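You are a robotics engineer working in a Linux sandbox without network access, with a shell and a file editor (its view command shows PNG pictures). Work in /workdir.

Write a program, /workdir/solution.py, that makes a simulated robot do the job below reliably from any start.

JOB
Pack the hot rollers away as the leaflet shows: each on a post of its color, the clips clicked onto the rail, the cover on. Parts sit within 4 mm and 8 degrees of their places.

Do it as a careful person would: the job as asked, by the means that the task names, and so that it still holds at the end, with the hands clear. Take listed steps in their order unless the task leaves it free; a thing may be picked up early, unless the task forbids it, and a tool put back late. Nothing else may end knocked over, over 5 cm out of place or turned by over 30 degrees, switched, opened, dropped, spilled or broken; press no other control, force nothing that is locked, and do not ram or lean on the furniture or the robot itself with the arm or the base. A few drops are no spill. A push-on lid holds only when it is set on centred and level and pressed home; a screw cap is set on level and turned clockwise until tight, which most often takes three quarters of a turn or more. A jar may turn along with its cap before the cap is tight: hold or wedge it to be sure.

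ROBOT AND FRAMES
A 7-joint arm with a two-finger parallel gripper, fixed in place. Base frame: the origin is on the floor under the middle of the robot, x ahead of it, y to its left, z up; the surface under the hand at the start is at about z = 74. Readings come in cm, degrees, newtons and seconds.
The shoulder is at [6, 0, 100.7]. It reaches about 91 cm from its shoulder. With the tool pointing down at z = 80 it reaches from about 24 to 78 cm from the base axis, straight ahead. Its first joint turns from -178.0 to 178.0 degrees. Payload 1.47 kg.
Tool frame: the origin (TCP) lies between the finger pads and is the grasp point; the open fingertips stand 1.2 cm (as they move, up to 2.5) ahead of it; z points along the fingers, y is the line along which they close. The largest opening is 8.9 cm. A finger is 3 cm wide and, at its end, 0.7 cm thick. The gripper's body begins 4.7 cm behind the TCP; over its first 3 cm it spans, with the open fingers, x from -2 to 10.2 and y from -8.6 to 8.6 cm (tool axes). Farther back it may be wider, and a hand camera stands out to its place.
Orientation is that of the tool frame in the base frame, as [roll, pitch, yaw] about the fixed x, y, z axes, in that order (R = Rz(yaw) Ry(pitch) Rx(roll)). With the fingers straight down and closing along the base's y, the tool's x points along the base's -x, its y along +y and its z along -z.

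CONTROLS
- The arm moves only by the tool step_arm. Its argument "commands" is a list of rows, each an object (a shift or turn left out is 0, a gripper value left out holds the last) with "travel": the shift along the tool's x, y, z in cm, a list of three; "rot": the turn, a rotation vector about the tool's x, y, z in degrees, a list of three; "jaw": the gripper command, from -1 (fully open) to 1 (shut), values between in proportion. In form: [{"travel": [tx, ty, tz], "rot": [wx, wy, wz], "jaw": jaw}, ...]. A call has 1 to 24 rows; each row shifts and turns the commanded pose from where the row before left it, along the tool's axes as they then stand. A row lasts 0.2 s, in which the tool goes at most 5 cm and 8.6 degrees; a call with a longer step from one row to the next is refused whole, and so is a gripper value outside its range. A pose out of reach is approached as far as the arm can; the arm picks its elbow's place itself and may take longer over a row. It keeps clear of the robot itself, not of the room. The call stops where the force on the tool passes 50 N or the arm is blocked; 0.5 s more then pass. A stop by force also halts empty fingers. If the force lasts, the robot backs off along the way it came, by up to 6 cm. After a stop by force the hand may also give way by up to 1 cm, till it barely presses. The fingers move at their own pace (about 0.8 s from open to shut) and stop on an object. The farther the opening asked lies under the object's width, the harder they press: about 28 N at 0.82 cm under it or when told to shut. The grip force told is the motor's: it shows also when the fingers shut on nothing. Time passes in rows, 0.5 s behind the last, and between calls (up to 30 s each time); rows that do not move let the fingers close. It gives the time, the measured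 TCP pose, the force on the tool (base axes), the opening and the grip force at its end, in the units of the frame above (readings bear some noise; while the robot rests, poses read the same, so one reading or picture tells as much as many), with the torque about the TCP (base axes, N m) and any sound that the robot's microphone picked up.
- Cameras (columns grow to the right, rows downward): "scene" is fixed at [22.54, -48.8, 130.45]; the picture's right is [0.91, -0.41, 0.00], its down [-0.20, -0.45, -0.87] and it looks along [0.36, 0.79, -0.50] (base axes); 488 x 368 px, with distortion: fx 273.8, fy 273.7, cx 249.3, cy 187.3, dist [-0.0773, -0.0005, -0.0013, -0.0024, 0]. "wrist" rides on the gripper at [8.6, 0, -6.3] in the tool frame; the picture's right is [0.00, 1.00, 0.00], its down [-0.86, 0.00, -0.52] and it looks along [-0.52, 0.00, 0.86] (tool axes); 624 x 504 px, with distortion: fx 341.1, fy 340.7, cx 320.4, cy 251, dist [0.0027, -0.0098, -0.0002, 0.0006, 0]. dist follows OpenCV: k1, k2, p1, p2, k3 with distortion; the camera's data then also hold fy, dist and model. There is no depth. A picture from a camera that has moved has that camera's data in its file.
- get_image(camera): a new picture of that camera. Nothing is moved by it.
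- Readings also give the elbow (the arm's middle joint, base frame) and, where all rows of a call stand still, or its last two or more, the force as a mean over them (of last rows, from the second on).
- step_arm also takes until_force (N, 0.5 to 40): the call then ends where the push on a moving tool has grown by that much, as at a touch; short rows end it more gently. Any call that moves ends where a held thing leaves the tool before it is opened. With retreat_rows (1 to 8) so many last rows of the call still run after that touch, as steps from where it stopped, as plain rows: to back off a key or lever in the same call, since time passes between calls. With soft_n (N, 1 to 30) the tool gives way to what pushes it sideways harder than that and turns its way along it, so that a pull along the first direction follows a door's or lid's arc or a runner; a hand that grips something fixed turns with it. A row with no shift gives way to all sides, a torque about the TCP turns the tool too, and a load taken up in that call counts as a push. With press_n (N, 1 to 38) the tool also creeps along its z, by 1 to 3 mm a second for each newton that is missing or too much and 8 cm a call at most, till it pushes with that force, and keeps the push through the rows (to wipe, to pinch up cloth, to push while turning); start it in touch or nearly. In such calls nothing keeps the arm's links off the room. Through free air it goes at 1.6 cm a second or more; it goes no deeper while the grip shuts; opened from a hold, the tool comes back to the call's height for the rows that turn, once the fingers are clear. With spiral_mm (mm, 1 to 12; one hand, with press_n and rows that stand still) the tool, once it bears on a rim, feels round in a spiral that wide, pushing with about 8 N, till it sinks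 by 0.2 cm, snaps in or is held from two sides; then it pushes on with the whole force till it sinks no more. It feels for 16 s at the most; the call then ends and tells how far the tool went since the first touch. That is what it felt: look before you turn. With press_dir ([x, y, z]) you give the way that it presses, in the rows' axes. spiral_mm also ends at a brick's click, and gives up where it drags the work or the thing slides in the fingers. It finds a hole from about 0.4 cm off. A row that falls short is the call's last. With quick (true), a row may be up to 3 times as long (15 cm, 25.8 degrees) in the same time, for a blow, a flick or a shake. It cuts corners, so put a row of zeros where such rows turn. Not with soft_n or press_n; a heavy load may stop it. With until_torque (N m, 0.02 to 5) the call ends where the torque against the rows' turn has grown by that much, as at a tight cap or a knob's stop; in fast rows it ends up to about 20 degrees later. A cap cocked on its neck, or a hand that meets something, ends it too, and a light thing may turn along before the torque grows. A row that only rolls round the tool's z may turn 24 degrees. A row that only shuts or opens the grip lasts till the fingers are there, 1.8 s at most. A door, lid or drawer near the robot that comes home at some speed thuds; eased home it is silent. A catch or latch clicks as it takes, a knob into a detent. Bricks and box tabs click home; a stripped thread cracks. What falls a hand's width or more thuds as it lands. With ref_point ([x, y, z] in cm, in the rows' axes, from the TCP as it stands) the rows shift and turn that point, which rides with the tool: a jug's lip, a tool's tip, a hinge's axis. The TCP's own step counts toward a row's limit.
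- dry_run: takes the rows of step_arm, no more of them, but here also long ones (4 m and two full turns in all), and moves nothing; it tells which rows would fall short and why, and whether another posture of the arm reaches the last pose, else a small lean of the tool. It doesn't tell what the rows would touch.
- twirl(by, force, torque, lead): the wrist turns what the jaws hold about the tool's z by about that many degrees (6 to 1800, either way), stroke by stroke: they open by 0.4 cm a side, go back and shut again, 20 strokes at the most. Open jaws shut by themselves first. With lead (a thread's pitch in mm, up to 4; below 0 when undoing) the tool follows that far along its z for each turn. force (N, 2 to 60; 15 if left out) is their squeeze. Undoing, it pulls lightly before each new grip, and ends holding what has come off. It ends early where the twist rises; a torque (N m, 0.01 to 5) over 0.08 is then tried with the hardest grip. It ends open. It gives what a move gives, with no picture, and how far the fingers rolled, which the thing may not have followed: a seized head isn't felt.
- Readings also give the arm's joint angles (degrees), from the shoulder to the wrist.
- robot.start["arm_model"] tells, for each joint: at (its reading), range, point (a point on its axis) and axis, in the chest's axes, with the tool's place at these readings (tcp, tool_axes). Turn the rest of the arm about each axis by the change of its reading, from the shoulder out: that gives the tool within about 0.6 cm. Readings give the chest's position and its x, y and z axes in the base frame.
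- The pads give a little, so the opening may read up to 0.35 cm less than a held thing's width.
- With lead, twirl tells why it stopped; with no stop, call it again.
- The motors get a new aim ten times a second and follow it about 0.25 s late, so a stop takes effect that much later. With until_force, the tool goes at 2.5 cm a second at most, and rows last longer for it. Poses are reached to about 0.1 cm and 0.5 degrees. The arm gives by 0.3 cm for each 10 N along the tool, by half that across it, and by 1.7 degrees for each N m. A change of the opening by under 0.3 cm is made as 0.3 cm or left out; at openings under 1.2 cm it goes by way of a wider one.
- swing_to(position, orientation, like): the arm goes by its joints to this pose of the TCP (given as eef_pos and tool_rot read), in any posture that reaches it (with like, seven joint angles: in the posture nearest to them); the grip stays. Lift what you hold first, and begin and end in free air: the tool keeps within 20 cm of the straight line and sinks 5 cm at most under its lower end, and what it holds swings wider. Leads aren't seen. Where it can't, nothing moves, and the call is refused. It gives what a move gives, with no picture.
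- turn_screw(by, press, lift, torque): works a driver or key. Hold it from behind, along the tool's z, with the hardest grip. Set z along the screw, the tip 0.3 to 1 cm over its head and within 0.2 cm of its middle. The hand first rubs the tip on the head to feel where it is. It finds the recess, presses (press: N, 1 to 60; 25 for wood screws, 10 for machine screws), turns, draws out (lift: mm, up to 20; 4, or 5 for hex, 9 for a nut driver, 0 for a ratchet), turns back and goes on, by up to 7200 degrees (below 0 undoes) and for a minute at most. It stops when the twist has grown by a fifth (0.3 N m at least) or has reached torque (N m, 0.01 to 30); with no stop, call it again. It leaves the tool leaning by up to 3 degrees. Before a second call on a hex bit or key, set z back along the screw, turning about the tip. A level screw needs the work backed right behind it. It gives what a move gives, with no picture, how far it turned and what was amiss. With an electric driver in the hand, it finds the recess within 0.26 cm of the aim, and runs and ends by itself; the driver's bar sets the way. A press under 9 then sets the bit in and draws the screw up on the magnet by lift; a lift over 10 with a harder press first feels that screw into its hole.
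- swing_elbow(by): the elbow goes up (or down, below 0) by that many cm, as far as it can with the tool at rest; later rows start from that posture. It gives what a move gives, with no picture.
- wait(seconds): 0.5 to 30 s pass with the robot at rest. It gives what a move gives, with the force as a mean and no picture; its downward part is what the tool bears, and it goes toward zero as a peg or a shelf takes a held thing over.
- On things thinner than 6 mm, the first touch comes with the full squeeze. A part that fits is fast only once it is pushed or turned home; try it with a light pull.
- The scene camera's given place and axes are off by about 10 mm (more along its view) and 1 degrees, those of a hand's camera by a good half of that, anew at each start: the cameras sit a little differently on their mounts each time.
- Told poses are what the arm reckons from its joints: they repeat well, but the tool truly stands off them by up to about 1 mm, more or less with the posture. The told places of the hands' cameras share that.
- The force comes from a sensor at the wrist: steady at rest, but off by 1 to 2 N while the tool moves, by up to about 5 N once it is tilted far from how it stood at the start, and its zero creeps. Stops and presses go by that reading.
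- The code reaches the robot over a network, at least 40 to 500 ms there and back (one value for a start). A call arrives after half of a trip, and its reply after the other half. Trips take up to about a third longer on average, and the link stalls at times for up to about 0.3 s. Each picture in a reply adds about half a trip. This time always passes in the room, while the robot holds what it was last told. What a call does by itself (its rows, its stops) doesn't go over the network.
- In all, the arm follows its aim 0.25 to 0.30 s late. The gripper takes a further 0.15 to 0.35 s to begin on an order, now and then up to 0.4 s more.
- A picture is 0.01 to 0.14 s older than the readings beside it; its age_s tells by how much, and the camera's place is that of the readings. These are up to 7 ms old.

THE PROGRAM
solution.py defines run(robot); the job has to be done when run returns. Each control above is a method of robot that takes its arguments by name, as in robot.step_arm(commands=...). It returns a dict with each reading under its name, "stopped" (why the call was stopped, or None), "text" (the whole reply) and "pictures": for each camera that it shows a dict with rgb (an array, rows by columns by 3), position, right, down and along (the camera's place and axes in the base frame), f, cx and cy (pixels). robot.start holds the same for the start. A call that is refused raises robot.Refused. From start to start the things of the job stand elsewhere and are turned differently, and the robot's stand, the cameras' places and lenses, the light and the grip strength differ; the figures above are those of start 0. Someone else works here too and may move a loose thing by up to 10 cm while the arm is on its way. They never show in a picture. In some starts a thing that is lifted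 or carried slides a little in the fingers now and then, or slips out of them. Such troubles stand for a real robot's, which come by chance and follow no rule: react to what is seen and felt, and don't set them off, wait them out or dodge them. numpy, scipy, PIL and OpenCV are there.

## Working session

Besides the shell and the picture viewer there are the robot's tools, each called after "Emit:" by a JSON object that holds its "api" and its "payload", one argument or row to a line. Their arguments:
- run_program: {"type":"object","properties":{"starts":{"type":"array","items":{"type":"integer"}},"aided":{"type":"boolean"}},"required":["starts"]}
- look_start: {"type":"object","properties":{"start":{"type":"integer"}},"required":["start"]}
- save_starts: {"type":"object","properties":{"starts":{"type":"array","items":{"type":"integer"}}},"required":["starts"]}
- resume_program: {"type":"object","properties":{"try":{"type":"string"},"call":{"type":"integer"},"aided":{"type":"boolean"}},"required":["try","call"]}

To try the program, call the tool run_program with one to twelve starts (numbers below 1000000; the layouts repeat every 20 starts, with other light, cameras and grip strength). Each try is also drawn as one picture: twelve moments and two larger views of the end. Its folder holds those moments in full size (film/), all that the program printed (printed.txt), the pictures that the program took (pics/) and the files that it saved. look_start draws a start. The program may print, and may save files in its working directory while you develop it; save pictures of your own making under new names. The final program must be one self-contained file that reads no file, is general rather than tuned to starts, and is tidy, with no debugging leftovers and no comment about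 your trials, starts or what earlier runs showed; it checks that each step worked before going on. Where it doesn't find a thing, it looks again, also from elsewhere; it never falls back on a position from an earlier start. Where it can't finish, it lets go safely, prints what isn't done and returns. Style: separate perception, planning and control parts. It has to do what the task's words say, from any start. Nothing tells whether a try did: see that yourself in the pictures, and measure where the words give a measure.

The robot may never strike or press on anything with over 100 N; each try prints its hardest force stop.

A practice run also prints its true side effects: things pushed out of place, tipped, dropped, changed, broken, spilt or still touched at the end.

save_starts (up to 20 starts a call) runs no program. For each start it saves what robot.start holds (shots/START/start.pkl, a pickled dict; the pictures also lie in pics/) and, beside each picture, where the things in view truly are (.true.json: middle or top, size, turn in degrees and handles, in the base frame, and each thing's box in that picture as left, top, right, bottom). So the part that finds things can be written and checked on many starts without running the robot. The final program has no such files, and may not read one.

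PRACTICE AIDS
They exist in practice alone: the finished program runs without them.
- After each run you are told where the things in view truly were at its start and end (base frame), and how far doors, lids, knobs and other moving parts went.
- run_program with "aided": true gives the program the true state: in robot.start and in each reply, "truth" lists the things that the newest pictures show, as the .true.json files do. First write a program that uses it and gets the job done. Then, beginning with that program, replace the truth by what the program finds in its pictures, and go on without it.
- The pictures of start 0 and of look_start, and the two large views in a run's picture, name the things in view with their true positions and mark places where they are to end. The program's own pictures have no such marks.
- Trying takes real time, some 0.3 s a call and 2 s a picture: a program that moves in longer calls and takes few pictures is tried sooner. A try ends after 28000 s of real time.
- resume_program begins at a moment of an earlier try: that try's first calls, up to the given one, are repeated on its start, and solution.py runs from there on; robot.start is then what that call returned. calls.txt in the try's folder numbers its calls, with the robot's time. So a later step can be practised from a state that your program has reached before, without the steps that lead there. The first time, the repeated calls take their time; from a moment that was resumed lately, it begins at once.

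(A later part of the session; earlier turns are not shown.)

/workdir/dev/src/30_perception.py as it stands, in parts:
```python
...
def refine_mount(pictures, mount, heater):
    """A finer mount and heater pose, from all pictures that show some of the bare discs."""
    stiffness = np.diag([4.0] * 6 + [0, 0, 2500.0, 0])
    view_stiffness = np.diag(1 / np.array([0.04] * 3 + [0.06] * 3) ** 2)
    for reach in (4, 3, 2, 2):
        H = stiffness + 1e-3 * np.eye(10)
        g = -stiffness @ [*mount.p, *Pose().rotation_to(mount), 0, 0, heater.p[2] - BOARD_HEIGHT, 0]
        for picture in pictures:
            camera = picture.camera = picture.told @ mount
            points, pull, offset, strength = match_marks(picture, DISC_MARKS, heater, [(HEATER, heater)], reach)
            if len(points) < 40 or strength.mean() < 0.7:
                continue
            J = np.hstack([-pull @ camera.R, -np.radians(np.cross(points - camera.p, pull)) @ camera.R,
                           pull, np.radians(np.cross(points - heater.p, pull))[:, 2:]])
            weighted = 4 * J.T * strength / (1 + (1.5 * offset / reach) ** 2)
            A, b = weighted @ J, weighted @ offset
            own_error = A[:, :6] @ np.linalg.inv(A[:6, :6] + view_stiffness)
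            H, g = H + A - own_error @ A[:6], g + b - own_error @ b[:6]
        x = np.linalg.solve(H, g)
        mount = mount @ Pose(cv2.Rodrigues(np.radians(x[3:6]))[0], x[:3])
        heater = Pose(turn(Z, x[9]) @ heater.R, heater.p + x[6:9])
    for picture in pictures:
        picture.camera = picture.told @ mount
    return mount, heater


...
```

Emit:
{"api": "run_program", "payload": {
  "starts": [20,21,23,24,25,29,31,33],
  "aided": true
}}

```text
start 20: the program ran to its end; ended at 1420 s after 739 calls; force stops 0; side effects: none; picture: runs/013_start20/film.png
truly, at the start (base frame, cm): large purple roller middle [68.7, 2.6, 78.0], turned -112.0 degrees; large purple roller middle [44.7, 11.6, 78.0], turned -42.0 degrees; medium teal roller middle [59.8, -6.6, 75.4], turned 0.0 degrees; medium teal roller middle [59.7, 13.5, 78.0], turned 49.0 degrees; small pink roller middle [34.9, 9.9, 78.0], turned 155.0 degrees; small pink roller middle [67.4, 12.3, 78.0], turned -179.0 degrees; small pink roller middle [53.1, 17.8, 78.0], turned -150.0 degrees; clear cover middle [47.2, 67.0, 79.8], turned 42.0 degrees; claw clip middle [33.3, 33.3, 75.6], turned -180.0 degrees; claw clip middle [37.5, 30.1, 75.8], turned 20.0 degrees; claw clip middle [49.1, -4.3, 75.4], turned -112.0 degrees; claw clip middle [49.0, 1.0, 75.8], turned -19.0 degrees; claw clip middle [61.7, 4.9, 75.8], turned -108.0 degrees; claw clip middle [32.7, 15.1, 75.3], turned 180.0 degrees; claw clip middle [38.2, 22.9, 75.8], turned 149.0 degrees; roller heater middle [54.0, 36.0, 79.1], turned -90.0 degrees
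truly, at the end (base frame, cm): large purple roller middle [59.0, 43.5, 81.6], turned -64.0 degrees; large purple roller middle [59.0, 37.3, 81.6], turned -37.0 degrees; medium teal roller middle [59.0, 28.7, 81.6], turned 178.0 degrees; medium teal roller middle [53.6, 28.6, 81.6], turned 60.0 degrees; small pink roller middle [53.5, 43.9, 81.6], turned -178.0 degrees; small pink roller middle [53.5, 38.8, 81.6], turned -151.0 degrees; small pink roller middle [53.4, 33.8, 81.6], turned -135.0 degrees; clear cover middle [54.1, 36.2, 83.4], turned -90.0 degrees; claw clip middle [48.4, 33.2, 80.7], turned 90.0 degrees; claw clip middle [48.4, 38.8, 80.7], turned -90.0 degrees; claw clip middle [48.4, 41.6, 80.7], turned 90.0 degrees; claw clip middle [48.4, 44.4, 80.7], turned -89.0 degrees; claw clip middle [48.4, 36.0, 80.7], turned 90.0 degrees; claw clip middle [48.4, 27.6, 80.7], turned 90.0 degrees; claw clip middle [48.4, 30.4, 80.7], turned 90.0 degrees; roller heater middle [54.0, 36.0, 79.1], turned -90.0 degrees
truly, parts that move: red mailer left inner wall turns from 90 (shut) to 0 (open) degrees: 0 at the start, 0 to 0 on the way, 0 at the end
pink roller: it has slipped out; looking again
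clip: it has slipped out; looking again
The rollers and clips are packed and the cover is on.

start 21: the program ran to its end; ended at 1469 s after 797 calls; force stops 1, the hardest at 50 N; side effects: none; picture: runs/013_start21/film.png
truly, at the start (base frame, cm): large purple roller middle [72.8, 3.8, 78.0], turned -121.0 degrees; large purple roller middle [43.9, 12.3, 78.0], turned 85.0 degrees; medium teal roller middle [61.0, 14.9, 78.0], turned -179.0 degrees; medium teal roller middle [65.7, -4.7, 78.0], turned 33.0 degrees; small pink roller middle [40.6, 6.0, 78.0], turned -86.0 degrees; small pink roller middle [59.4, 0.8, 78.0], turned 109.0 degrees; small pink roller middle [55.1, 12.6, 78.0], turned -110.0 degrees; clear cover middle [57.4, 63.8, 79.8], turned 74.0 degrees; claw clip middle [43.7, 28.2, 75.8], turned -157.0 degrees; claw clip middle [46.3, 47.5, 75.8], turned -169.0 degrees; claw clip middle [51.2, -6.1, 75.8], turned -177.0 degrees; claw clip middle [37.8, 30.2, 75.4], turned -138.0 degrees; claw clip middle [43.3, 18.9, 75.8], turned -144.0 degrees; claw clip middle [42.2, -4.6, 75.8], turned 2.0 degrees; claw clip middle [56.0, -7.9, 75.8], turned -81.0 degrees
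truly, at the end (base frame, cm): large purple roller middle [64.0, 32.4, 81.6], turned -87.0 degrees; large purple roller middle [64.0, 38.6, 81.6], turned 98.0 degrees; medium teal roller middle [64.1, 23.8, 81.6], turned -178.0 degrees; medium teal roller middle [58.7, 23.8, 81.6], turned 63.0 degrees; small pink roller middle [58.4, 29.0, 81.6], turned -70.0 degrees; small pink roller middle [58.4, 38.9, 81.6], turned 143.0 degrees; small pink roller middle [58.4, 33.9, 81.6], turned -93.0 degrees; clear cover middle [58.9, 31.1, 83.4], turned 90.0 degrees; claw clip middle [53.4, 31.1, 80.7], turned -90.0 degrees; claw clip middle [53.5, 28.3, 80.7], turned -89.0 degrees; claw clip middle [53.4, 36.7, 80.7], turned -89.0 degrees; claw clip middle [53.4, 33.9, 80.7], turned 90.0 degrees; claw clip middle [53.5, 22.7, 80.7], turned -90.0 degrees; claw clip middle [53.5, 25.5, 80.7], turned -89.0 degrees; claw clip middle [53.4, 39.5, 80.7], turned -90.0 degrees; roller heater middle [59.0, 31.1, 79.1], turned -90.0 degrees
truly, parts that move: red mailer left inner wall turns from 90 (shut) to 0 (open) degrees: 0 at the start, 0 to 0 on the way, 0 at the end
clip: it has slipped out; looking again
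clip: it has slipped out; looking again
The rollers and clips are packed and the cover is on.

start 23: the program ran to its end; ended at 1688 s after 804 calls; force stops 0; side effects: none; picture: runs/013_start23/film.png
truly, at the start (base frame, cm): large purple roller middle [39.0, 42.6, 78.0], turned 160.0 degrees; large purple roller middle [44.0, 8.0, 78.0], turned 64.0 degrees; medium teal roller middle [63.3, 3.5, 75.4], turned 7.0 degrees; medium teal roller middle [64.1, 17.4, 78.0], turned 79.0 degrees; small pink roller middle [49.3, 7.4, 78.0], turned -12.0 degrees; small pink roller middle [70.6, 21.1, 78.0], turned -10.0 degrees; small pink roller middle [66.8, 9.1, 78.0], turned 32.0 degrees; clear cover middle [42.0, 70.6, 79.8], turned -92.0 degrees; claw clip middle [36.7, 49.8, 75.8], turned 150.0 degrees; claw clip middle [36.1, 31.4, 75.8], turned 166.0 degrees; claw clip middle [54.9, 11.7, 75.8], turned -74.0 degrees; claw clip middle [44.7, 31.4, 75.8], turned 34.0 degrees; claw clip middle [57.0, 23.8, 75.8], turned -153.0 degrees; claw clip middle [34.9, 11.8, 75.8], turned 121.0 degrees; claw clip middle [37.6, 36.1, 75.8], turned -92.0 degrees; roller heater middle [54.0, 46.0, 79.1], turned -90.0 degrees
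truly, at the end (base frame, cm): large purple roller middle [59.0, 47.3, 81.6], turned 39.0 degrees; large purple roller middle [59.0, 53.5, 81.6], turned -26.0 degrees; medium teal roller middle [58.9, 38.7, 81.6], turned 173.0 degrees; medium teal roller middle [53.5, 38.7, 81.6], turned 107.0 degrees; small pink roller middle [53.4, 48.9, 81.6], turned 22.0 degrees; small pink roller middle [53.4, 53.8, 81.6], turned -21.0 degrees; small pink roller middle [53.4, 43.9, 81.6], turned 61.0 degrees; clear cover middle [54.1, 46.0, 83.4], turned -90.0 degrees; claw clip middle [48.4, 37.7, 80.7], turned 90.0 degrees; claw clip middle [48.4, 51.7, 80.7], turned -89.0 degrees; claw clip middle [48.4, 40.5, 80.7], turned 90.0 degrees; claw clip middle [48.4, 54.5, 80.7], turned -91.0 degrees; claw clip middle [48.4, 46.1, 80.7], turned -90.0 degrees; claw clip middle [48.4, 43.3, 80.7], turned -90.0 degrees; claw clip middle [48.4, 48.9, 80.7], turned -90.0 degrees; roller heater middle [54.0, 46.1, 79.1], turned -90.0 degrees
truly, parts that move: red mailer left inner wall turns from 90 (shut) to 0 (open) degrees: 0 at the start, 0 to 0 on the way, 0 at the end
clip: the fingers met something on the way down; looking again
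The rollers and clips are packed and the cover is on.

start 24: the program ran to its end; ended at 1796 s after 853 calls; force stops 0; side effects: none; picture: runs/013_start24/film.png
truly, at the start (base frame, cm): large purple roller middle [63.7, 47.4, 75.8], turned 94.0 degrees; large purple roller middle [51.1, 44.8, 78.0], turned 175.0 degrees; medium teal roller middle [46.9, 65.9, 78.0], turned 78.0 degrees; medium teal roller middle [35.4, 53.7, 78.0], turned -165.0 degrees; small pink roller middle [50.5, 59.8, 78.0], turned 52.0 degrees; small pink roller middle [42.0, 39.4, 78.0], turned 104.0 degrees; small pink roller middle [33.2, 34.6, 78.0], turned -22.0 degrees; clear cover middle [-11.7, 40.1, 79.8], turned 104.0 degrees; claw clip middle [45.6, 56.8, 75.8], turned 160.0 degrees; claw clip middle [44.4, 33.5, 75.8], turned -3.0 degrees; claw clip middle [20.3, 29.9, 75.8], turned -77.0 degrees; claw clip middle [59.4, 54.8, 75.3], turned -8.0 degrees; claw clip middle [48.0, 37.8, 75.8], turned 21.0 degrees; claw clip middle [41.4, 58.0, 75.8], turned -69.0 degrees; claw clip middle [47.4, 27.8, 75.3], turned -89.0 degrees; roller heater middle [19.0, 49.0, 79.1], turned 0.0 degrees
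truly, at the end (base frame, cm): large purple roller middle [11.5, 54.0, 81.6], turned 72.0 degrees; large purple roller middle [17.9, 54.0, 81.6], turned -160.0 degrees; medium teal roller middle [26.4, 48.7, 81.6], turned 150.0 degrees; medium teal roller middle [26.4, 54.0, 81.6], turned -164.0 degrees; small pink roller middle [11.3, 48.4, 81.6], turned -175.0 degrees; small pink roller middle [16.2, 48.4, 81.6], turned 135.0 degrees; small pink roller middle [21.2, 48.3, 81.6], turned -5.0 degrees; clear cover middle [-11.7, 40.1, 79.8], turned 104.0 degrees; claw clip middle [19.0, 43.4, 80.7], turned 0.0 degrees; claw clip middle [21.8, 43.4, 80.7], turned 0.0 degrees; claw clip middle [10.6, 43.4, 80.7], turned 0.0 degrees; claw clip middle [59.4, 54.8, 75.3], turned 0.0 degrees; claw clip middle [24.6, 43.4, 80.7], turned 0.0 degrees; claw clip middle [16.2, 43.4, 80.7], turned 0.0 degrees; claw clip middle [13.4, 43.4, 80.7], turned 0.0 degrees; roller heater middle [19.0, 49.0, 79.1], turned 0.0 degrees
truly, parts that move: red mailer left inner wall turns from 90 (shut) to 0 (open) degrees: 0 at the start, 0 to 0 on the way, 0 at the end
clip: the fingers closed to 0.0 cm; looking again
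clip: the hand cannot get at it; looking again
clip: the hand cannot get at it; looking again
clip: the hand cannot get at it; looking again
clip: the hand cannot get at it; looking again
clip: the hand cannot get at it; looking again
clip: the hand cannot get at it; looking again
clip: the hand cannot get at it; looking again
clip: the hand cannot get at it; looking again
clip: the hand cannot get at it; looking again
clip: the hand cannot get at it; looking again
clip: the hand cannot get at it; looking again
clip: the hand cannot get at it; looking again
clip: the hand cannot get at it; looking again
clip: the hand cannot get at it; looking again
clip: the hand cannot get at it; looking again
clip: the hand cannot get at it; looking again
clip: the hand cannot get at it; looking again
clip: the hand cannot get at it; looking again
clip: the hand cannot get at it; looking again
clip: the hand cannot get at it; looking again
clip: the hand cannot get at it; looking again
clip: the hand cannot get at it; looking again
clip: the hand cannot get at it; looking again
clip: the hand cannot get at it; looking again
clip: the hand cannot get at it; looking again
clip: the hand cannot get at it; looking again
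Stopped: too many attempts at a clip. Not packed: 1 x clip, 1 x cover.

start 25: the program ran to its end; ended at 1506 s after 672 calls; force stops 0; side effects: none; picture: runs/013_start25/film.png
truly, at the start (base frame, cm): large purple roller middle [54.4, 54.5, 78.0], turned -152.0 degrees; large purple roller middle [37.1, 51.5, 78.0], turned -163.0 degrees; medium teal roller middle [42.0, 29.8, 78.0], turned -36.0 degrees; medium teal roller middle [13.9, 29.6, 78.0], turned 146.0 degrees; small pink roller middle [55.0, 43.5, 78.0], turned -150.0 degrees; small pink roller middle [35.7, 44.5, 78.0], turned -82.0 degrees; small pink roller middle [49.5, 41.1, 78.0], turned -122.0 degrees; clear cover middle [-11.2, 44.2, 79.8], turned -10.0 degrees; claw clip middle [24.0, 32.7, 75.8], turned 137.0 degrees; claw clip middle [46.9, 52.0, 75.8], turned -61.0 degrees; claw clip middle [42.7, 40.8, 75.8], turned -34.0 degrees; claw clip middle [29.1, 30.3, 75.8], turned 52.0 degrees; claw clip middle [33.1, 30.9, 75.8], turned 84.0 degrees; claw clip middle [49.7, 35.8, 75.8], turned -176.0 degrees; claw clip middle [52.7, 61.8, 75.8], turned -38.0 degrees; roller heater middle [19.0, 49.0, 79.1], turned 0.0 degrees
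truly, at the end (base frame, cm): large purple roller middle [11.6, 54.0, 81.6], turned -118.0 degrees; large purple roller middle [17.8, 54.1, 81.6], turned -144.0 degrees; medium teal roller middle [26.3, 54.0, 81.6], turned -8.0 degrees; medium teal roller middle [26.4, 48.5, 81.6], turned 134.0 degrees; small pink roller middle [16.1, 48.4, 81.6], turned -121.0 degrees; small pink roller middle [21.2, 48.4, 81.6], turned -67.0 degrees; small pink roller middle [11.2, 48.4, 81.6], turned -77.0 degrees; clear cover middle [18.9, 49.1, 83.4], turned 0.0 degrees; claw clip middle [19.0, 43.4, 80.7], turned 0.0 degrees; claw clip middle [10.6, 43.4, 80.7], turned 0.0 degrees; claw clip middle [16.2, 43.4, 80.7], turned 0.0 degrees; claw clip middle [27.4, 43.4, 80.7], turned 0.0 degrees; claw clip middle [21.8, 43.4, 80.7], turned 0.0 degrees; claw clip middle [24.6, 43.4, 80.7], turned -180.0 degrees; claw clip middle [13.4, 43.4, 80.7], turned 0.0 degrees; roller heater middle [19.0, 49.0, 79.1], turned 0.0 degrees
purple roller: it is no longer where it was; looking again
clip: it has slipped out; looking again
clip: it has slipped out; looking again
The rollers and clips are packed and the cover is on.

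start 29: the program ran to its end; ended at 1359 s after 741 calls; force stops 0; side effects: none; picture: runs/013_start29/film.png
truly, at the start (base frame, cm): large purple roller middle [55.4, 50.2, 78.0], turned -133.0 degrees; large purple roller middle [43.3, 43.1, 78.0], turned -17.0 degrees; medium teal roller middle [43.4, 64.3, 78.0], turned 25.0 degrees; medium teal roller middle [48.7, 61.7, 78.0], turned -13.0 degrees; small pink roller middle [55.1, 43.9, 78.0], turned 105.0 degrees; small pink roller middle [34.9, 54.8, 78.0], turned -23.0 degrees; small pink roller middle [27.9, 34.9, 78.0], turned 14.0 degrees; clear cover middle [-10.1, 46.3, 79.8], turned 78.0 degrees; claw clip middle [16.9, 35.6, 75.8], turned 167.0 degrees; claw clip middle [42.5, 50.3, 75.8], turned 134.0 degrees; claw clip middle [46.9, 38.3, 75.8], turned 123.0 degrees; claw clip middle [50.7, 27.5, 75.2], turned -90.0 degrees; claw clip middle [44.2, 58.7, 75.8], turned -126.0 degrees; claw clip middle [55.6, 39.7, 75.8], turned -46.0 degrees; claw clip middle [30.9, 30.9, 75.8], turned 104.0 degrees; roller heater middle [19.0, 49.0, 79.1], turned 0.0 degrees
truly, at the end (base frame, cm): large purple roller middle [17.7, 54.0, 81.6], turned -107.0 degrees; large purple roller middle [11.7, 53.9, 81.6], turned 13.0 degrees; medium teal roller middle [26.4, 48.6, 81.6], turned 86.0 degrees; medium teal roller middle [26.5, 54.0, 81.6], turned -142.0 degrees; small pink roller middle [21.3, 48.4, 81.6], turned -152.0 degrees; small pink roller middle [16.2, 48.4, 81.6], turned -10.0 degrees; small pink roller middle [11.3, 48.3, 81.6], turned 44.0 degrees; clear cover middle [19.1, 49.1, 83.4], turned 0.0 degrees; claw clip middle [21.8, 43.4, 80.7], turned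 0.0 degrees; claw clip middle [16.2, 43.4, 80.7], turned 0.0 degrees; claw clip middle [27.4, 43.4, 80.7], turned 0.0 degrees; claw clip middle [13.4, 43.4, 80.7], turned 0.0 degrees; claw clip middle [24.6, 43.4, 80.7], turned 0.0 degrees; claw clip middle [19.0, 43.4, 80.7], turned 1.0 degrees; claw clip middle [10.6, 43.3, 80.7], turned 0.0 degrees; roller heater middle [19.0, 49.0, 79.1], turned 0.0 degrees
clip: it has slipped out; looking again
clip: it has slipped out; looking again
The rollers and clips are packed and the cover is on.

start 31: the program ran to its end; ended at 1400 s after 754 calls; force stops 0; side effects: none; picture: runs/013_start31/film.png
truly, at the start (base frame, cm): large purple roller middle [11.6, 52.2, 78.0], turned -51.0 degrees; large purple roller middle [50.1, 30.4, 78.0], turned 64.0 degrees; medium teal roller middle [31.6, 24.0, 78.0], turned -17.0 degrees; medium teal roller middle [46.5, 26.1, 78.0], turned -19.0 degrees; small pink roller middle [40.2, 21.2, 78.0], turned -30.0 degrees; small pink roller middle [45.0, 40.9, 78.0], turned 118.0 degrees; small pink roller middle [58.3, 41.4, 78.0], turned -43.0 degrees; clear cover middle [2.8, 72.1, 79.8], turned -121.0 degrees; claw clip middle [30.3, 31.3, 75.8], turned -173.0 degrees; claw clip middle [46.6, 45.0, 75.8], turned 24.0 degrees; claw clip middle [57.4, 28.8, 75.1], turned -77.0 degrees; claw clip middle [55.6, 38.3, 75.8], turned 133.0 degrees; claw clip middle [37.8, 35.6, 75.8], turned -104.0 degrees; claw clip middle [31.0, 40.0, 75.8], turned 149.0 degrees; claw clip middle [35.8, 42.9, 75.8], turned -159.0 degrees; roller heater middle [26.9, 56.6, 79.1], turned -45.0 degrees
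truly, at the end (base frame, cm): large purple roller middle [29.6, 61.1, 81.6], turned -62.0 degrees; large purple roller middle [25.1, 65.4, 81.6], turned 98.0 degrees; medium teal roller middle [35.6, 55.0, 81.6], turned -4.0 degrees; medium teal roller middle [31.8, 51.1, 81.6], turned 15.0 degrees; small pink roller middle [28.0, 54.6, 81.6], turned 11.0 degrees; small pink roller middle [24.5, 58.2, 81.6], turned 148.0 degrees; small pink roller middle [21.0, 61.7, 81.6], turned 1.0 degrees; clear cover middle [27.0, 56.5, 83.4], turned 135.0 degrees; claw clip middle [20.9, 54.6, 80.7], turned 135.0 degrees; claw clip middle [28.9, 46.7, 80.7], turned -45.0 degrees; claw clip middle [22.9, 52.6, 80.7], turned 135.0 degrees; claw clip middle [24.9, 50.7, 80.7], turned -45.0 degrees; claw clip middle [26.9, 48.7, 80.7], turned -45.0 degrees; claw clip middle [17.0, 58.6, 80.7], turned 135.0 degrees; claw clip middle [19.0, 56.6, 80.7], turned 135.0 degrees; roller heater middle [26.9, 56.6, 79.1], turned -45.0 degrees
truly, parts that move: red mailer left inner wall turns from 90 (shut) to 0 (open) degrees: 0 at the start, 0 to 0 on the way, 0 at the end
clip: the fingers closed to 0.0 cm; looking again
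The rollers and clips are packed and the cover is on.

start 33: the program ran to its end; ended at 1954 s after 1056 calls; force stops 0; side effects: none; picture: runs/013_start33/film.png
truly, at the start (base frame, cm): large purple roller middle [71.2, 10.6, 78.0], turned 171.0 degrees; large purple roller middle [50.5, 23.8, 78.0], turned 68.0 degrees; medium teal roller middle [48.3, 7.0, 78.0], turned -104.0 degrees; medium teal roller middle [54.0, 2.4, 78.0], turned -56.0 degrees; small pink roller middle [70.1, 4.2, 78.0], turned -43.0 degrees; small pink roller middle [43.8, 41.1, 78.0], turned 50.0 degrees; small pink roller middle [59.9, 8.6, 78.0], turned -123.0 degrees; clear cover middle [55.1, 71.2, 79.8], turned -93.0 degrees; claw clip middle [41.5, 45.5, 75.8], turned 153.0 degrees; claw clip middle [40.1, 35.0, 75.8], turned -137.0 degrees; claw clip middle [37.3, 21.4, 75.2], turned 180.0 degrees; claw clip middle [71.8, 15.8, 75.8], turned 109.0 degrees; claw clip middle [41.5, 13.5, 75.8], turned 116.0 degrees; claw clip middle [43.2, 2.4, 75.8], turned -83.0 degrees; claw clip middle [68.0, 26.6, 75.8], turned -109.0 degrees
truly, at the end (base frame, cm): large purple roller middle [63.9, 48.5, 81.6], turned 140.0 degrees; large purple roller middle [64.0, 42.3, 81.6], turned 176.0 degrees; medium teal roller middle [64.0, 33.7, 81.6], turned -85.0 degrees; medium teal roller middle [58.6, 33.7, 81.6], turned -22.0 degrees; small pink roller middle [58.3, 43.9, 81.6], turned -6.0 degrees; small pink roller middle [58.4, 48.9, 81.6], turned 109.0 degrees; small pink roller middle [58.4, 38.9, 81.6], turned -89.0 degrees; clear cover middle [55.1, 71.2, 79.8], turned -93.0 degrees; claw clip middle [53.4, 32.7, 80.7], turned 90.0 degrees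; claw clip middle [53.4, 43.9, 80.7], turned -90.0 degrees; claw clip middle [53.4, 38.3, 80.7], turned 90.0 degrees; claw clip middle [52.7, 18.3, 76.7], turned 140.0 degrees; claw clip middle [53.4, 41.1, 80.7], turned 89.0 degrees; claw clip middle [53.4, 35.5, 80.7], turned 90.0 degrees; claw clip middle [68.0, 26.6, 75.8], turned -109.0 degrees; roller heater middle [59.0, 41.0, 79.1], turned -90.0 degrees
clip: it has slipped out; looking again
clip: the fingers closed to 0.0 cm; looking again
clip: it has slipped out; looking again
clip: it has slipped out; looking again
Stopped: too many attempts at a clip. Not packed: 2 x clip, 1 x cover.
```

```bash
cd /workdir; cat > dev/lg.sh <<'E'
#!/bin/bash
# lg.sh run from to : compact log between calls
awk -v a=${2:-0} -v b=${3:-9999} '{c=substr($1,2)+0; if(c>=a&&c<=b)print}' /workdir/runs/$1/log.txt | grep -v -e 'locate' -e 'heater p' -e "${4:-XXXX}" | cut -c1-${W:-190}
E
chmod +x dev/lg.sh; grep -n -e 'LET GO' runs/013_start24/log.txt | head -5; dev/lg.sh 013_start24 560 720 'step_arm  ' | head -70
```

```text
508:[446 959s] LET GO <run_path>.Mishap: the fingers closed to 0.0 cm
694:[665 1450s] LET GO <run_path>.Mishap: the hand cannot get at it
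700:[673 1464s] LET GO <run_path>.Mishap: the hand cannot get at it
706:[680 1478s] LET GO <run_path>.Mishap: the hand cannot get at it
712:[688 1493s] LET GO <run_path>.Mishap: the hand cannot get at it
[564 1228s] r110 scan 0.4s loose [0, 0, 0, 4, 1] gone []
[564 1228s] inspect True clip [41.74 36.79 76.69] tilt0 err[ 0.04 -0.01 -0.01] T0
[564 1228s] r111 transfer 0.1s ('aim', 0, 'w', 2.2, 'lean', 0, 'tilt', 0, 'open', 4.2, array([  46.,   15.,    0.,  116.,   -0.,   49., -114.]))
[564 1228s] r112 pick [41.74 36.8  78.63]
[568 1238s]     step_arm 6 [41.75 36.77 78.58] F [ 0.5  1.2 -0.1] w 4.22   
[572 1245s] r113 held p153 0.59 n159 moved [-0.03 -0.    0.03] [0.35 0.66 0.04] clip [24.79 43.31 86.7 ] tilt1 err[ 0.09  0.01 -0.  ] T0 0.0s
[572 1245s] insert seat 5 shift [0. 0. 0.] target [24.63 43.35 82.63] tilt 0
[574 1251s]     step_arm 6 [24.61 43.4  83.19] F [0.5 1.  0.3] w 2.2   
[575 1254s]     step_arm 6 [24.63 43.4  82.75] F [0.5 1.4 1.2] w 2.2 stopped in row 9:  
[576 1257s]     step_arm 12 [24.64 43.36 82.62] F [0.9 1.6 0.6] w 2.2 stopped in row 8: {'heard': 'snap'} 
[579 1260s] r114 seated True 5 0.75 n123 [-0.08  0.04  0.08] clip [24.6  43.39 80.8 ] tilt0 err[-0.   -0.01  0.1 ] T0
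[579 1260s] insert -> True
[587 1278s] r115 scan 0.5s loose [0, 0, 0, 3, 1] gone []
[587 1278s] inspect True clip [45.7  56.69 75.85] tilt89 err[-0.   -0.01  0.05] T90
[587 1278s] r116 transfer 0.4s ('aim', 2, 'w', 2.2, 'lean', 90, 'tilt', 1, 'open', 4.2, array([55., 52.,  0., 58.,  1., 69., 80.]))
[587 1278s] r117 pick [45.72 56.66 77.8 ]
[591 1289s]     step_arm 6 [45.78 56.57 77.77] F [0.2 1.5 0.3] w 4.22   
[596 1297s] r118 held p159 0.66 n167 moved [ 0.05 -0.02  0.13] [-0.38  2.56  0.72] clip [41.85 36.65 83.24] tilt92 err[ 0.05 -0.05 -0.06] T91 0.0s
[596 1297s] set down clip [41.84 36.65 75.81] tilt90 err[ 0.04 -0.05 -7.49] T91 target [41.93 36.54 77.86] tilt 0
[597 1302s]     step_arm 4 [41.98 36.54 78.43] F [0.6 1.8 0. ] w 2.28   
[598 1305s]     step_arm 4 [42.03 36.58 77.84] F [0.5 1.6 0.8] w 2.28 stopped in row 10  
[607 1323s] r119 scan 1.7s loose [0, 0, 0, 3, 1] gone []
[607 1323s] inspect True clip [41.99 36.73 75.83] tilt91 err[-0.01  0.03  0.03] T90
[607 1323s] r120 transfer 0.2s ('aim', 1, 'w', 2.2, 'lean', 60, 'tilt', 31, 'open', 4.2, array([ 58.,  20.,   0., 113., -37.,  59., 122.]))
[607 1323s] r121 pick [41.21 37.41 78.02]
[612 1342s]     step_arm 6 [41.25 37.4  77.97] F [-0.4  1.6 -0.1] w 4.14   
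[620 1354s] r122 held p164 0.58 n138 moved [-0.03 -0.06 -0.13] [  1.71 -11.12   0.2 ] clip [47.93 32.59 84.25] tilt11 err[ 0.13 -0.11  0.05] T1 0.0s
[622 1357s] r123 held p165 0.57 n133 moved [-0.01 -0.   -0.02] [ 0.79 -1.84  0.12] clip [47.92 32.71 84.25] tilt2 err[ 0.12 -0.09  0.15] T10 0.0s
[622 1357s] set down clip [47.84 32.66 76.68] tilt0 err[ 0.04 -0.14 -7.42] T10 target [48.18 30.89 77.99] tilt 49
[623 1362s]     step_arm 4 [48.15 30.83 78.6 ] F [0.7 1.  0.2] w 2.28   
[624 1365s]     step_arm 4 [48.18 30.82 78.25] F [0.9 0.9 1. ] w 2.28 stopped in row 7:  
[634 1382s] r124 scan 0.4s loose [0, 0, 0, 3, 1] gone []
[634 1382s] inspect True clip [47.87 32.27 76.68] tilt0 err[ 0.07 -0.03 -0.02] T0
[634 1382s] r125 transfer 0.1s ('aim', 0, 'w', 2.2, 'lean', 0, 'tilt', 0, 'open', 4.2, array([ 38.,  18.,   0., 112.,  -0.,  50., -65.]))
[634 1382s] r126 pick [47.87 32.27 78.63]
[638 1393s]     step_arm 6 [47.82 32.27 78.61] F [0.5 1.8 0.2] w 4.26   
[642 1401s] r127 held p170 0.56 n157 moved [ 0.01  0.01 -0.  ] [ 0.02  0.44 -0.02] clip [19.23 43.39 86.72] tilt0 err[ 0.03 -0.01  0.02] T0 0.0s
[642 1401s] insert seat 3 shift [0. 0. 0.] target [19.03 43.34 82.63] tilt 0
[644 1407s]     step_arm 6 [19.   43.34 83.22] F [0.5 1.9 0.2] w 2.2   
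[645 1410s]     step_arm 6 [19.03 43.4  82.78] F [0.3 1.4 1. ] w 2.2 stopped in row 9:  
[646 1412s]     step_arm 12 [19.   43.38 82.67] F [ 0.1  1.1 -1.1] w 2.2 stopped in row 9: {'heard': 'snap'} 
[649 1416s] r128 seated True 3 0.78 n128 [-0.04  0.05  0.11] clip [19.   43.4  80.82] tilt0 err[-0.    0.    0.12] T0
[649 1416s] insert -> True
[658 1434s] r129 scan 0.5s loose [0, 0, 0, 1, 1] gone []
[658 1434s] inspect False clip [58.74 53.54 76.02] tilt52 err[-0.66 -1.26  0.72] T79
[665 1450s] r130 scan 0.5s loose [0, 0, 0, 1, 1] gone []
[665 1450s] inspect True clip [59.43 54.83 75.32] tilt79 err[0.03 0.03 0.02] T79
[665 1450s] r131 transfer 0.2s None
[665 1450s] LET GO <run_path>.Mishap: the hand cannot get at it
[673 1464s] r132 scan 0.5s loose [0, 0, 0, 1, 1] gone []
[673 1464s] inspect True clip [59.43 54.82 75.32] tilt79 err[0.03 0.02 0.02] T79
[673 1464s] r133 transfer 0.2s None
[673 1464s] LET GO <run_path>.Mishap: the hand cannot get at it
[680 1478s] r134 scan 0.5s loose [0, 0, 0, 1, 1] gone []
[680 1478s] inspect True clip [59.42 54.81 75.33] tilt79 err[0.02 0.01 0.03] T79
[680 1478s] r135 transfer 0.2s None
[680 1478s] LET GO <run_path>.Mishap: the hand cannot get at it
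[688 1493s] r136 scan 0.5s loose [0, 0, 0, 1, 1] gone []
[688 1493s] inspect True clip [59.43 54.8  75.32] tilt79 err[0.03 0.   0.02] T79
[688 1493s] r137 transfer 0.2s None
[688 1493s] LET GO <run_path>.Mishap: the hand cannot get at it
[695 1506s] r138 scan 0.5s loose [0, 0, 0, 1, 1] gone []
[695 1506s] inspect True clip [59.43 54.8  75.32] tilt79 err[0.03 0.   0.02] T79
[695 1506s] r139 transfer 0.2s None
[695 1506s] LET GO <run_path>.Mishap: the hand cannot get at it
[703 1520s] r140 scan 0.5s loose [0, 0, 0, 1, 1] gone []
[703 1520s] inspect True clip [59.44 54.81 75.32] tilt79 err[0.04 0.01 0.02] T79
[703 1520s] r141 transfer 0.2s None
[703 1520s] LET GO <run_path>.Mishap: the hand cannot get at it
[710 1534s] r142 scan 0.5s loose [0, 0, 0, 1, 1] gone []
```

```bash
cd /workdir; cat dev/src/42_plan.py
```

```text
@dataclass
class Stop:
    """A tool pose with the joint angles that reach it."""
    pose: Pose
    joints: np.ndarray


@dataclass
class Load:
    """A part in the hand; `hold` is its pose in the tool's frame."""
    kind: Kind
    grip: Grip
    hold: Pose


@dataclass
class Pick:
    grip: Grip
    offset: Pose  # the tool's pose in the part's frame
    hover: Stop
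    opening: float
    cost: float


@dataclass
class Place:
    pose: Pose    # where the part goes
    seat: int     # number of the seat, or None for a spot on the board
    hover: Stop
    cost: float


SEAT, STAND, LAY = range(3)
LIFT = 7.5          # height of the hand's straight way down to a loose part, and up again
RELEASE_PLAY = 0.6  # how much wider than a part the fingers open to let it go
STEEPEST = 61       # the tool's greatest tilt


def tilt_of(pose):
    return np.degrees(np.arccos(np.clip(-pose.R[2, 2], -1, 1)))


def over(pose, height):
    """The pose drawn back by a height, as steeply as can be without brushing along a pad."""
    side = pose.R[:, 1]
    return pose.shifted(height * unit(Z - side[2] * side))


def effort(joints, start):
    """A cost for the way from one set of joint angles to others."""
    return np.abs(joints - start) @ [1, 1, 0.3, 1, 0.7, 0.7, 0.3] / 100


def makeshift_grips(kind, pose):
    """Grips from above for a part that lies too awkwardly for the usual ones."""
    length = pose.R[:, 2 if abs(pose.R[2, 2]) < 0.8 else 0]
    for yaw, roll, aside, depth in grid((0, 90, 180, 270), both_ways(0, 12, 24), both_ways(0, 0.9), (0.6, 0.3, 0)):
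        R = axes_from(-Z, length) @ turn(Z, yaw) @ turn(X, roll)
        span = kind.mark.corners @ pose.R.T @ R[:, 1]
        width = np.ptp(span)
        tool = Pose(R, pose.p + R @ [aside, span.min() + width / 2, depth - finger_reach(width)])
        yield Grip(pose.inverse() @ tool, width, width / 2 + abs(aside) - 3 * depth + 2, False, square=False)


def settled(kind, pose, floor):
    """The pose into which a part falls when it is let go on a level floor."""
    ups = [rest[2] for rests in kind.rests for rest in rests]
    if kind in ROLLERS:
        ups.append(unit(pose.R[2] * [1, 1, 0] + 1e-6 * X))
    R = align(pose.R @ max(ups, key=pose.R[2].dot), Z) @ pose.R
    return Pose(R, (*pose.p[:2], floor - (kind.body.corners @ R[2]).min()))


class Planner:
    """Chooses views, grips, places and the ways between them so that nothing is touched."""

    def __init__(self, kinematics, scene):
        self.kinematics, self.scene = kinematics, scene
        self.shunned = []  # stops that the arm has just failed to get to

    # ---- clearance ----

    @staticmethod
    def slack(poses, opening, solids, load=None, thin=1):
        """Room to spare round the hand and its load at each pose, up to about 2 cm."""
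        hand = Hand.at(opening)
        points, margins = hand.points[::thin], hand.margins[::thin]
        if load:
            points = np.vstack([points, load.hold(load.kind.skin)])
            margins = np.concatenate([margins, np.full(len(load.kind.skin), 0.1)])
        distance = distance_to(solids, np.vstack([pose(points) for pose in poses]), 2.6)
        return (distance.reshape(len(poses), -1) - margins).min(1)

    def arm_clear(self, joints):
        points = self.kinematics.forearm(joints).reshape(-1, 3)
        return distance_to(self.scene.solids()[:3], points, 9).min() > 8

    def fit_for_arm(self, stop):
        return self.arm_clear(stop.joints) and all(np.abs(stop.joints - other.joints).max() > 10
                                                   for other in self.shunned)

    def column_clear(self, pose, height, opening, solids, load=None):
        """Whether the hand can come straight down to a pose."""
        above = [over(pose, share * height) for share in (0.15, 0.35, 0.65, 1)]
        return all(self.slack(poses, opening, solids, load).min() > 0 for poses in ([pose], above))

    def columns_in_reach(self, poses, height):
        """For each pose that can be reached straight from above: its number and the stop there."""
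        numbers = [i for i, pose in enumerate(poses) if tilt_of(pose) < STEEPEST]
        if not numbers:
            return []
        low, good = self.kinematics.solve([poses[i].shifted(-0.5 * Z) for i in numbers])
        hovers = [over(poses[i], height) for i in numbers]
        high, still_good = self.kinematics.solve(hovers, low)
        good &= still_good & (np.abs(high - low).max(1) < 50)
        return [(numbers[i], Stop(hovers[i], high[i])) for i in np.flatnonzero(good)]

    def strain(self, stop):
        """A cost for postures near the end of the arm's reach or with the wrist straight."""
        return (max(0, 40 - stop.joints[3]) + max(0, 25 - stop.joints[5])) / 25

    # ---- ways ----

    def route(self, start, end, opening, load):
        """Stops between which the arm can swing freely, ending at `end`; None if there are none."""
        solids = self.scene.airspace()
        at_ends = self.slack([start.pose, end.pose], opening, solids, load, thin=2)

        def leg_clear(a, b):
            count = int(np.abs(b.joints - a.joints) @ [1, 1, 1, 0.8, 0.4, 0.4, 0.25] / 2) + 3
            joints = np.linspace(a.joints, b.joints, count)
            poses = self.kinematics.poses(joints)
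            needed = np.full(count, 1.2)
            for stop, slack in zip((start, end), at_ends):
                away = np.array([np.linalg.norm(pose.p - stop.pose.p) for pose in poses])
                needed = np.minimum(needed, slack - 0.15 + 0.2 * away)
            return self.arm_clear(joints) and (self.slack(poses, opening, solids, load, thin=2) > needed).all()

        def raised(stop, height):
            if height == 0:
                return stop
            inward = unit((self.kinematics.shoulder - stop.pose.p) * [1, 1, 0])
            for pull in (0, 0.4, 1.0):
                pose = stop.pose.shifted(height * (Z + pull * inward))
                joints, good = self.kinematics.solve([pose], [stop.joints * [1, 1, 0, 1, 1, 1, 1]])
                if good[0] and leg_clear(stop, Stop(pose, joints[0])):
                    return Stop(pose, joints[0])

        heights = (0, 4, 10, 20)
        up, down = (lru_cache(None)(lambda height, stop=stop: raised(stop, height)) for stop in (start, end))
        for first, last in sorted(itertools.product(heights, heights), key=sum):
            a, b = up(first), down(last)
            if a and b and leg_clear(a, b):
                return [stop for stop, used in ((a, first), (b, last)) if used] + [end]

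    def hops(self, start, end):
        """A swing cut into parts so short that the arm takes each of them directly."""
        count = int(np.max(np.abs(end.joints - start.joints) / [55, 40, 60, 50, 50, 45, 175])) + 1
        joints = np.linspace(start.joints, end.joints, count + 1)[1:-1]
        return [*map(Stop, self.kinematics.poses(joints) if count > 1 else [], joints), end]

    def lookout(self, bearing, joints):
        """A drawn-in pose, high over the table, from which the camera looks out along a bearing."""
        position = self.kinematics.shoulder * [1, 1, 0] + 29 * heading(bearing) + (BOARD_HEIGHT + 36) * Z
        poses = [Pose(axes_from(-Z, heading(bearing + side)), position) for side in (165, -165)]
        stops = map(Stop, poses, self.kinematics.solve(poses)[0])
        return min(stops, key=lambda stop: effort(stop.joints, joints))

    def views(self, target, distance, camera, earlier, joints, opening, load=None, facing=None):
        """Stops from which the camera sees the target, best first, unlike the earlier views."""
        sides = [Z] + [np.cos(np.radians(tilt)) * Z + np.sin(np.radians(tilt)) * heading(a)
                       for tilt in (20, 32, 45) for a in range(0, 360, 30)]
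        rolls = np.arange(0, 360, 30) if facing is None else facing + np.array([-25, 0, 25])
        probes = target + np.array([0.8 * Z, *ring(1.5, 4)]) + 0.3 * Z
        screens = [(solid, pose) for solid, pose in self.scene.screens()
                   if np.linalg.norm(pose.p - target) > 0.5 or solid is HEATER]
        poses, costs = [], []
        for side in sides:
            eye = target + distance * side
            cost = (4 * hidden_by(screens, eye, probes).mean() + abs(angle(side, Z) - 27) / 40
                    + sum(max(0, 42 - angle(side, picture.camera.p - target)) for picture in earlier) / 12)
            for roll in rolls:
                pose = Pose(axes_from(-side, heading(roll)) @ turn(X, -8), eye) @ camera.inverse()
                if tilt_of(pose) < 52:
                    poses.append(pose)
                    costs.append(cost + tilt_of(pose) / 100)
        solved, good = self.kinematics.solve(poses)
        costs = np.array(costs) + 0.6 * effort(solved, joints)
        for i in sorted(np.flatnonzero(good), key=costs.__getitem__):
            stop = Stop(poses[i], solved[i])
            if self.slack([stop.pose], opening, self.scene.airspace(), load, thin=2)[0] > 1.5 \
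                    and self.fit_for_arm(stop):
                yield stop

    # ---- taking and placing ----

    def transfer(self, thing, joints, aims=(SEAT, STAND, LAY)):
        """The best way to take a thing so that it can then be brought to the earliest of the aims."""
        kind = thing.kind
        usual = [(grip, Pose(twin) @ grip.pose) for grip in kind.grips for twin in kind.twins]
        plan = self._best_transfer(thing, usual, joints, aims)
        if plan is None and LAY in aims and kind is not COVER:
            makeshift = [(grip, grip.pose) for grip in makeshift_grips(kind, thing.pose)]
            plan = self._best_transfer(thing, makeshift, joints, (LAY,))
        return plan

    def _best_transfer(self, thing, offsets, joints, aims):
        kind = thing.kind
        poses = [thing.pose @ offset for _, offset in offsets]
        options = {}
        for i, hover in self.columns_in_reach(poses, LIFT):
            grip, offset = offsets[i]
            cost = (grip.cost + tilt_of(poses[i]) / 60 + self.strain(hover) + 0.3 * effort(hover.joints, joints)
                    + 2 * sum(miss.gap_to(poses[i])[1] < 25 for miss in thing.misses))
            options.setdefault(id(grip), []).append(Pick(grip, offset, hover, 0, cost))
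        options = sorted((sorted(picks, key=lambda pick: pick.cost) for picks in options.values()),
                         key=lambda picks: picks[0].cost)
        clear_pick = lru_cache(None)(lambda number: self._first_clear(thing, options[number]))
        for aim in aims:
            best, least = None, np.inf
            for number, picks in enumerate(options):
                grip = picks[0].grip
                if picks[0].cost + 0.3 > least:
                    break
                load = Load(kind, grip, grip.pose.inverse())
                if not self._attitudes(load, aim) or not (pick := clear_pick(number)):
                    continue
                place = self.place(load, aim, pick.hover.joints, thing)
                if place and pick.cost + place.cost < least:
                    best, least = pick, pick.cost + place.cost
                    if aim != SEAT:
                        break
            if best:
                return best, aim

    def _first_clear(self, thing, picks):
        others = self.scene.solids(without=thing)
        for play, penalty in ((2.0, 0), (1.4, 0.2), (0.9, 0.5), (0.6, 0.9)):
            for pick in picks:
                pose, opening = thing.pose @ pick.offset, min(pick.grip.width + play, 8.9)
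                if self.slack([pose], pick.grip.width, others[:1])[0] > 0 \
                        and self.column_clear(pose, LIFT, opening, [*others, (thing.kind.body, thing.pose)]) \
                        and self.fit_for_arm(pick.hover):
                    return Pick(pick.grip, pick.offset, pick.hover, opening, pick.cost + penalty)

    @staticmethod
    def _attitudes(load, aim):
        """The rotations of a held part that serve an aim and leave the tool pointing down."""
        kind = load.kind
        if not load.grip.square:
            return [turn(X, 180) @ load.hold.R] if aim == LAY else []
        if aim == SEAT:
            attitudes = kind.twins if load.grip.seats else []
        else:
            attitudes = list(kind.rests[aim == LAY])
        if aim == STAND and kind is not COVER:
            # Let go while it leans a little, a part settles on its foot.
            ways = [(rest, rest @ load.hold.R[2]) for rest in attitudes]
            attitudes += [turn(np.cross(way, -Z), 9) @ rest for rest, way in ways if angle(way, -Z) > 25]
        return [R for R in attitudes if angle(R @ load.hold.R[2], -Z) < STEEPEST]

    def free_spots(self, kind, without):
        """Roomy places on the board within easy reach, with a cost for each."""
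        size = np.abs(kind.body.corners[:, :2]).max()
        inset = 3 + size / 2
        spots = self.scene.bench(grid(np.arange(inset - 38.8, 38.8 - inset, 2), np.arange(inset - 20, 14, 2), [0]))
        room = distance_to(self.scene.solids(without)[1:], spots + Z, size + 9) - size
        reach = np.linalg.norm((spots - self.kinematics.shoulder)[:, :2], axis=1)
        costs = ((9 - room) / 5 + (np.abs(reach - 49) / 17) ** 2
                 + np.linalg.norm(spots - self.scene.heater.p, axis=1) / 60)
        chosen = []
        for i in sorted(np.flatnonzero(room > 1), key=costs.__getitem__):
            if len(chosen) < 6 and all(np.linalg.norm(spots[i] - spot) > 6 for spot, _ in chosen):
                chosen.append((spots[i], costs[i]))
        return chosen

    def place(self, load, aim, joints, without=None):
        """The best place for a load: a free seat, or a spot to stand or lay it on."""
        kind, scene = load.kind, self.scene
        attitudes = self._attitudes(load, aim)
        if aim == SEAT:
            goals = [(scene.heater @ kind.seats[seat] @ Pose(R), seat, 0.02 * seat)
                     for seat in scene.free_seats(kind) for R in attitudes]
        else:
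            goals = [(Pose(turn(Z, yaw) @ R, spot - (kind.body.corners @ R[2]).min() * Z), None,
                      cost + 3 * (1 - np.abs(R[2]).max()) ** 0.5)
                     for spot, cost in self.free_spots(kind, without)
                     for R in attitudes for yaw in range(0, 360, 20)]
        height = kind.hover if aim == SEAT else LIFT
        tools = [pose @ load.hold.inverse() for pose, _, _ in goals]
        places = [Place(goals[i][0], goals[i][1], hover, goals[i][2] + tilt_of(tools[i]) / 60
                        + self.strain(hover) + 0.3 * effort(hover.joints, joints))
                  for i, hover in self.columns_in_reach(tools, height)]
        solids = scene.solids(without)
        tried = 0
        for place in sorted(places, key=lambda place: place.cost)[:150]:
            tool = place.pose @ load.hold.inverse()
            if not (self.column_clear(tool, height, load.grip.width + RELEASE_PLAY, solids)
                    and self.fit_for_arm(place.hover)):
                continue
            if aim != SEAT and distance_to(solids[1:], place.pose(kind.skin)).min() < 1:
                continue
            tried += 1
            laid = Thing(kind, settled(kind, place.pose, scene.bench.p[2]))
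            if aim != LAY or tried > 8 or self._leads_on(laid, place.hover.joints, without):
                return place

    def _leads_on(self, thing, joints, without):
        """Whether a thing that is laid down so could be stood up from there."""
        scene = copy.copy(self.scene)
        scene.loose = [other for other in scene.loose if other is not without] + [thing]
        return Planner(self.kinematics, scene).transfer(thing, joints, (SEAT, STAND)) is not None
```

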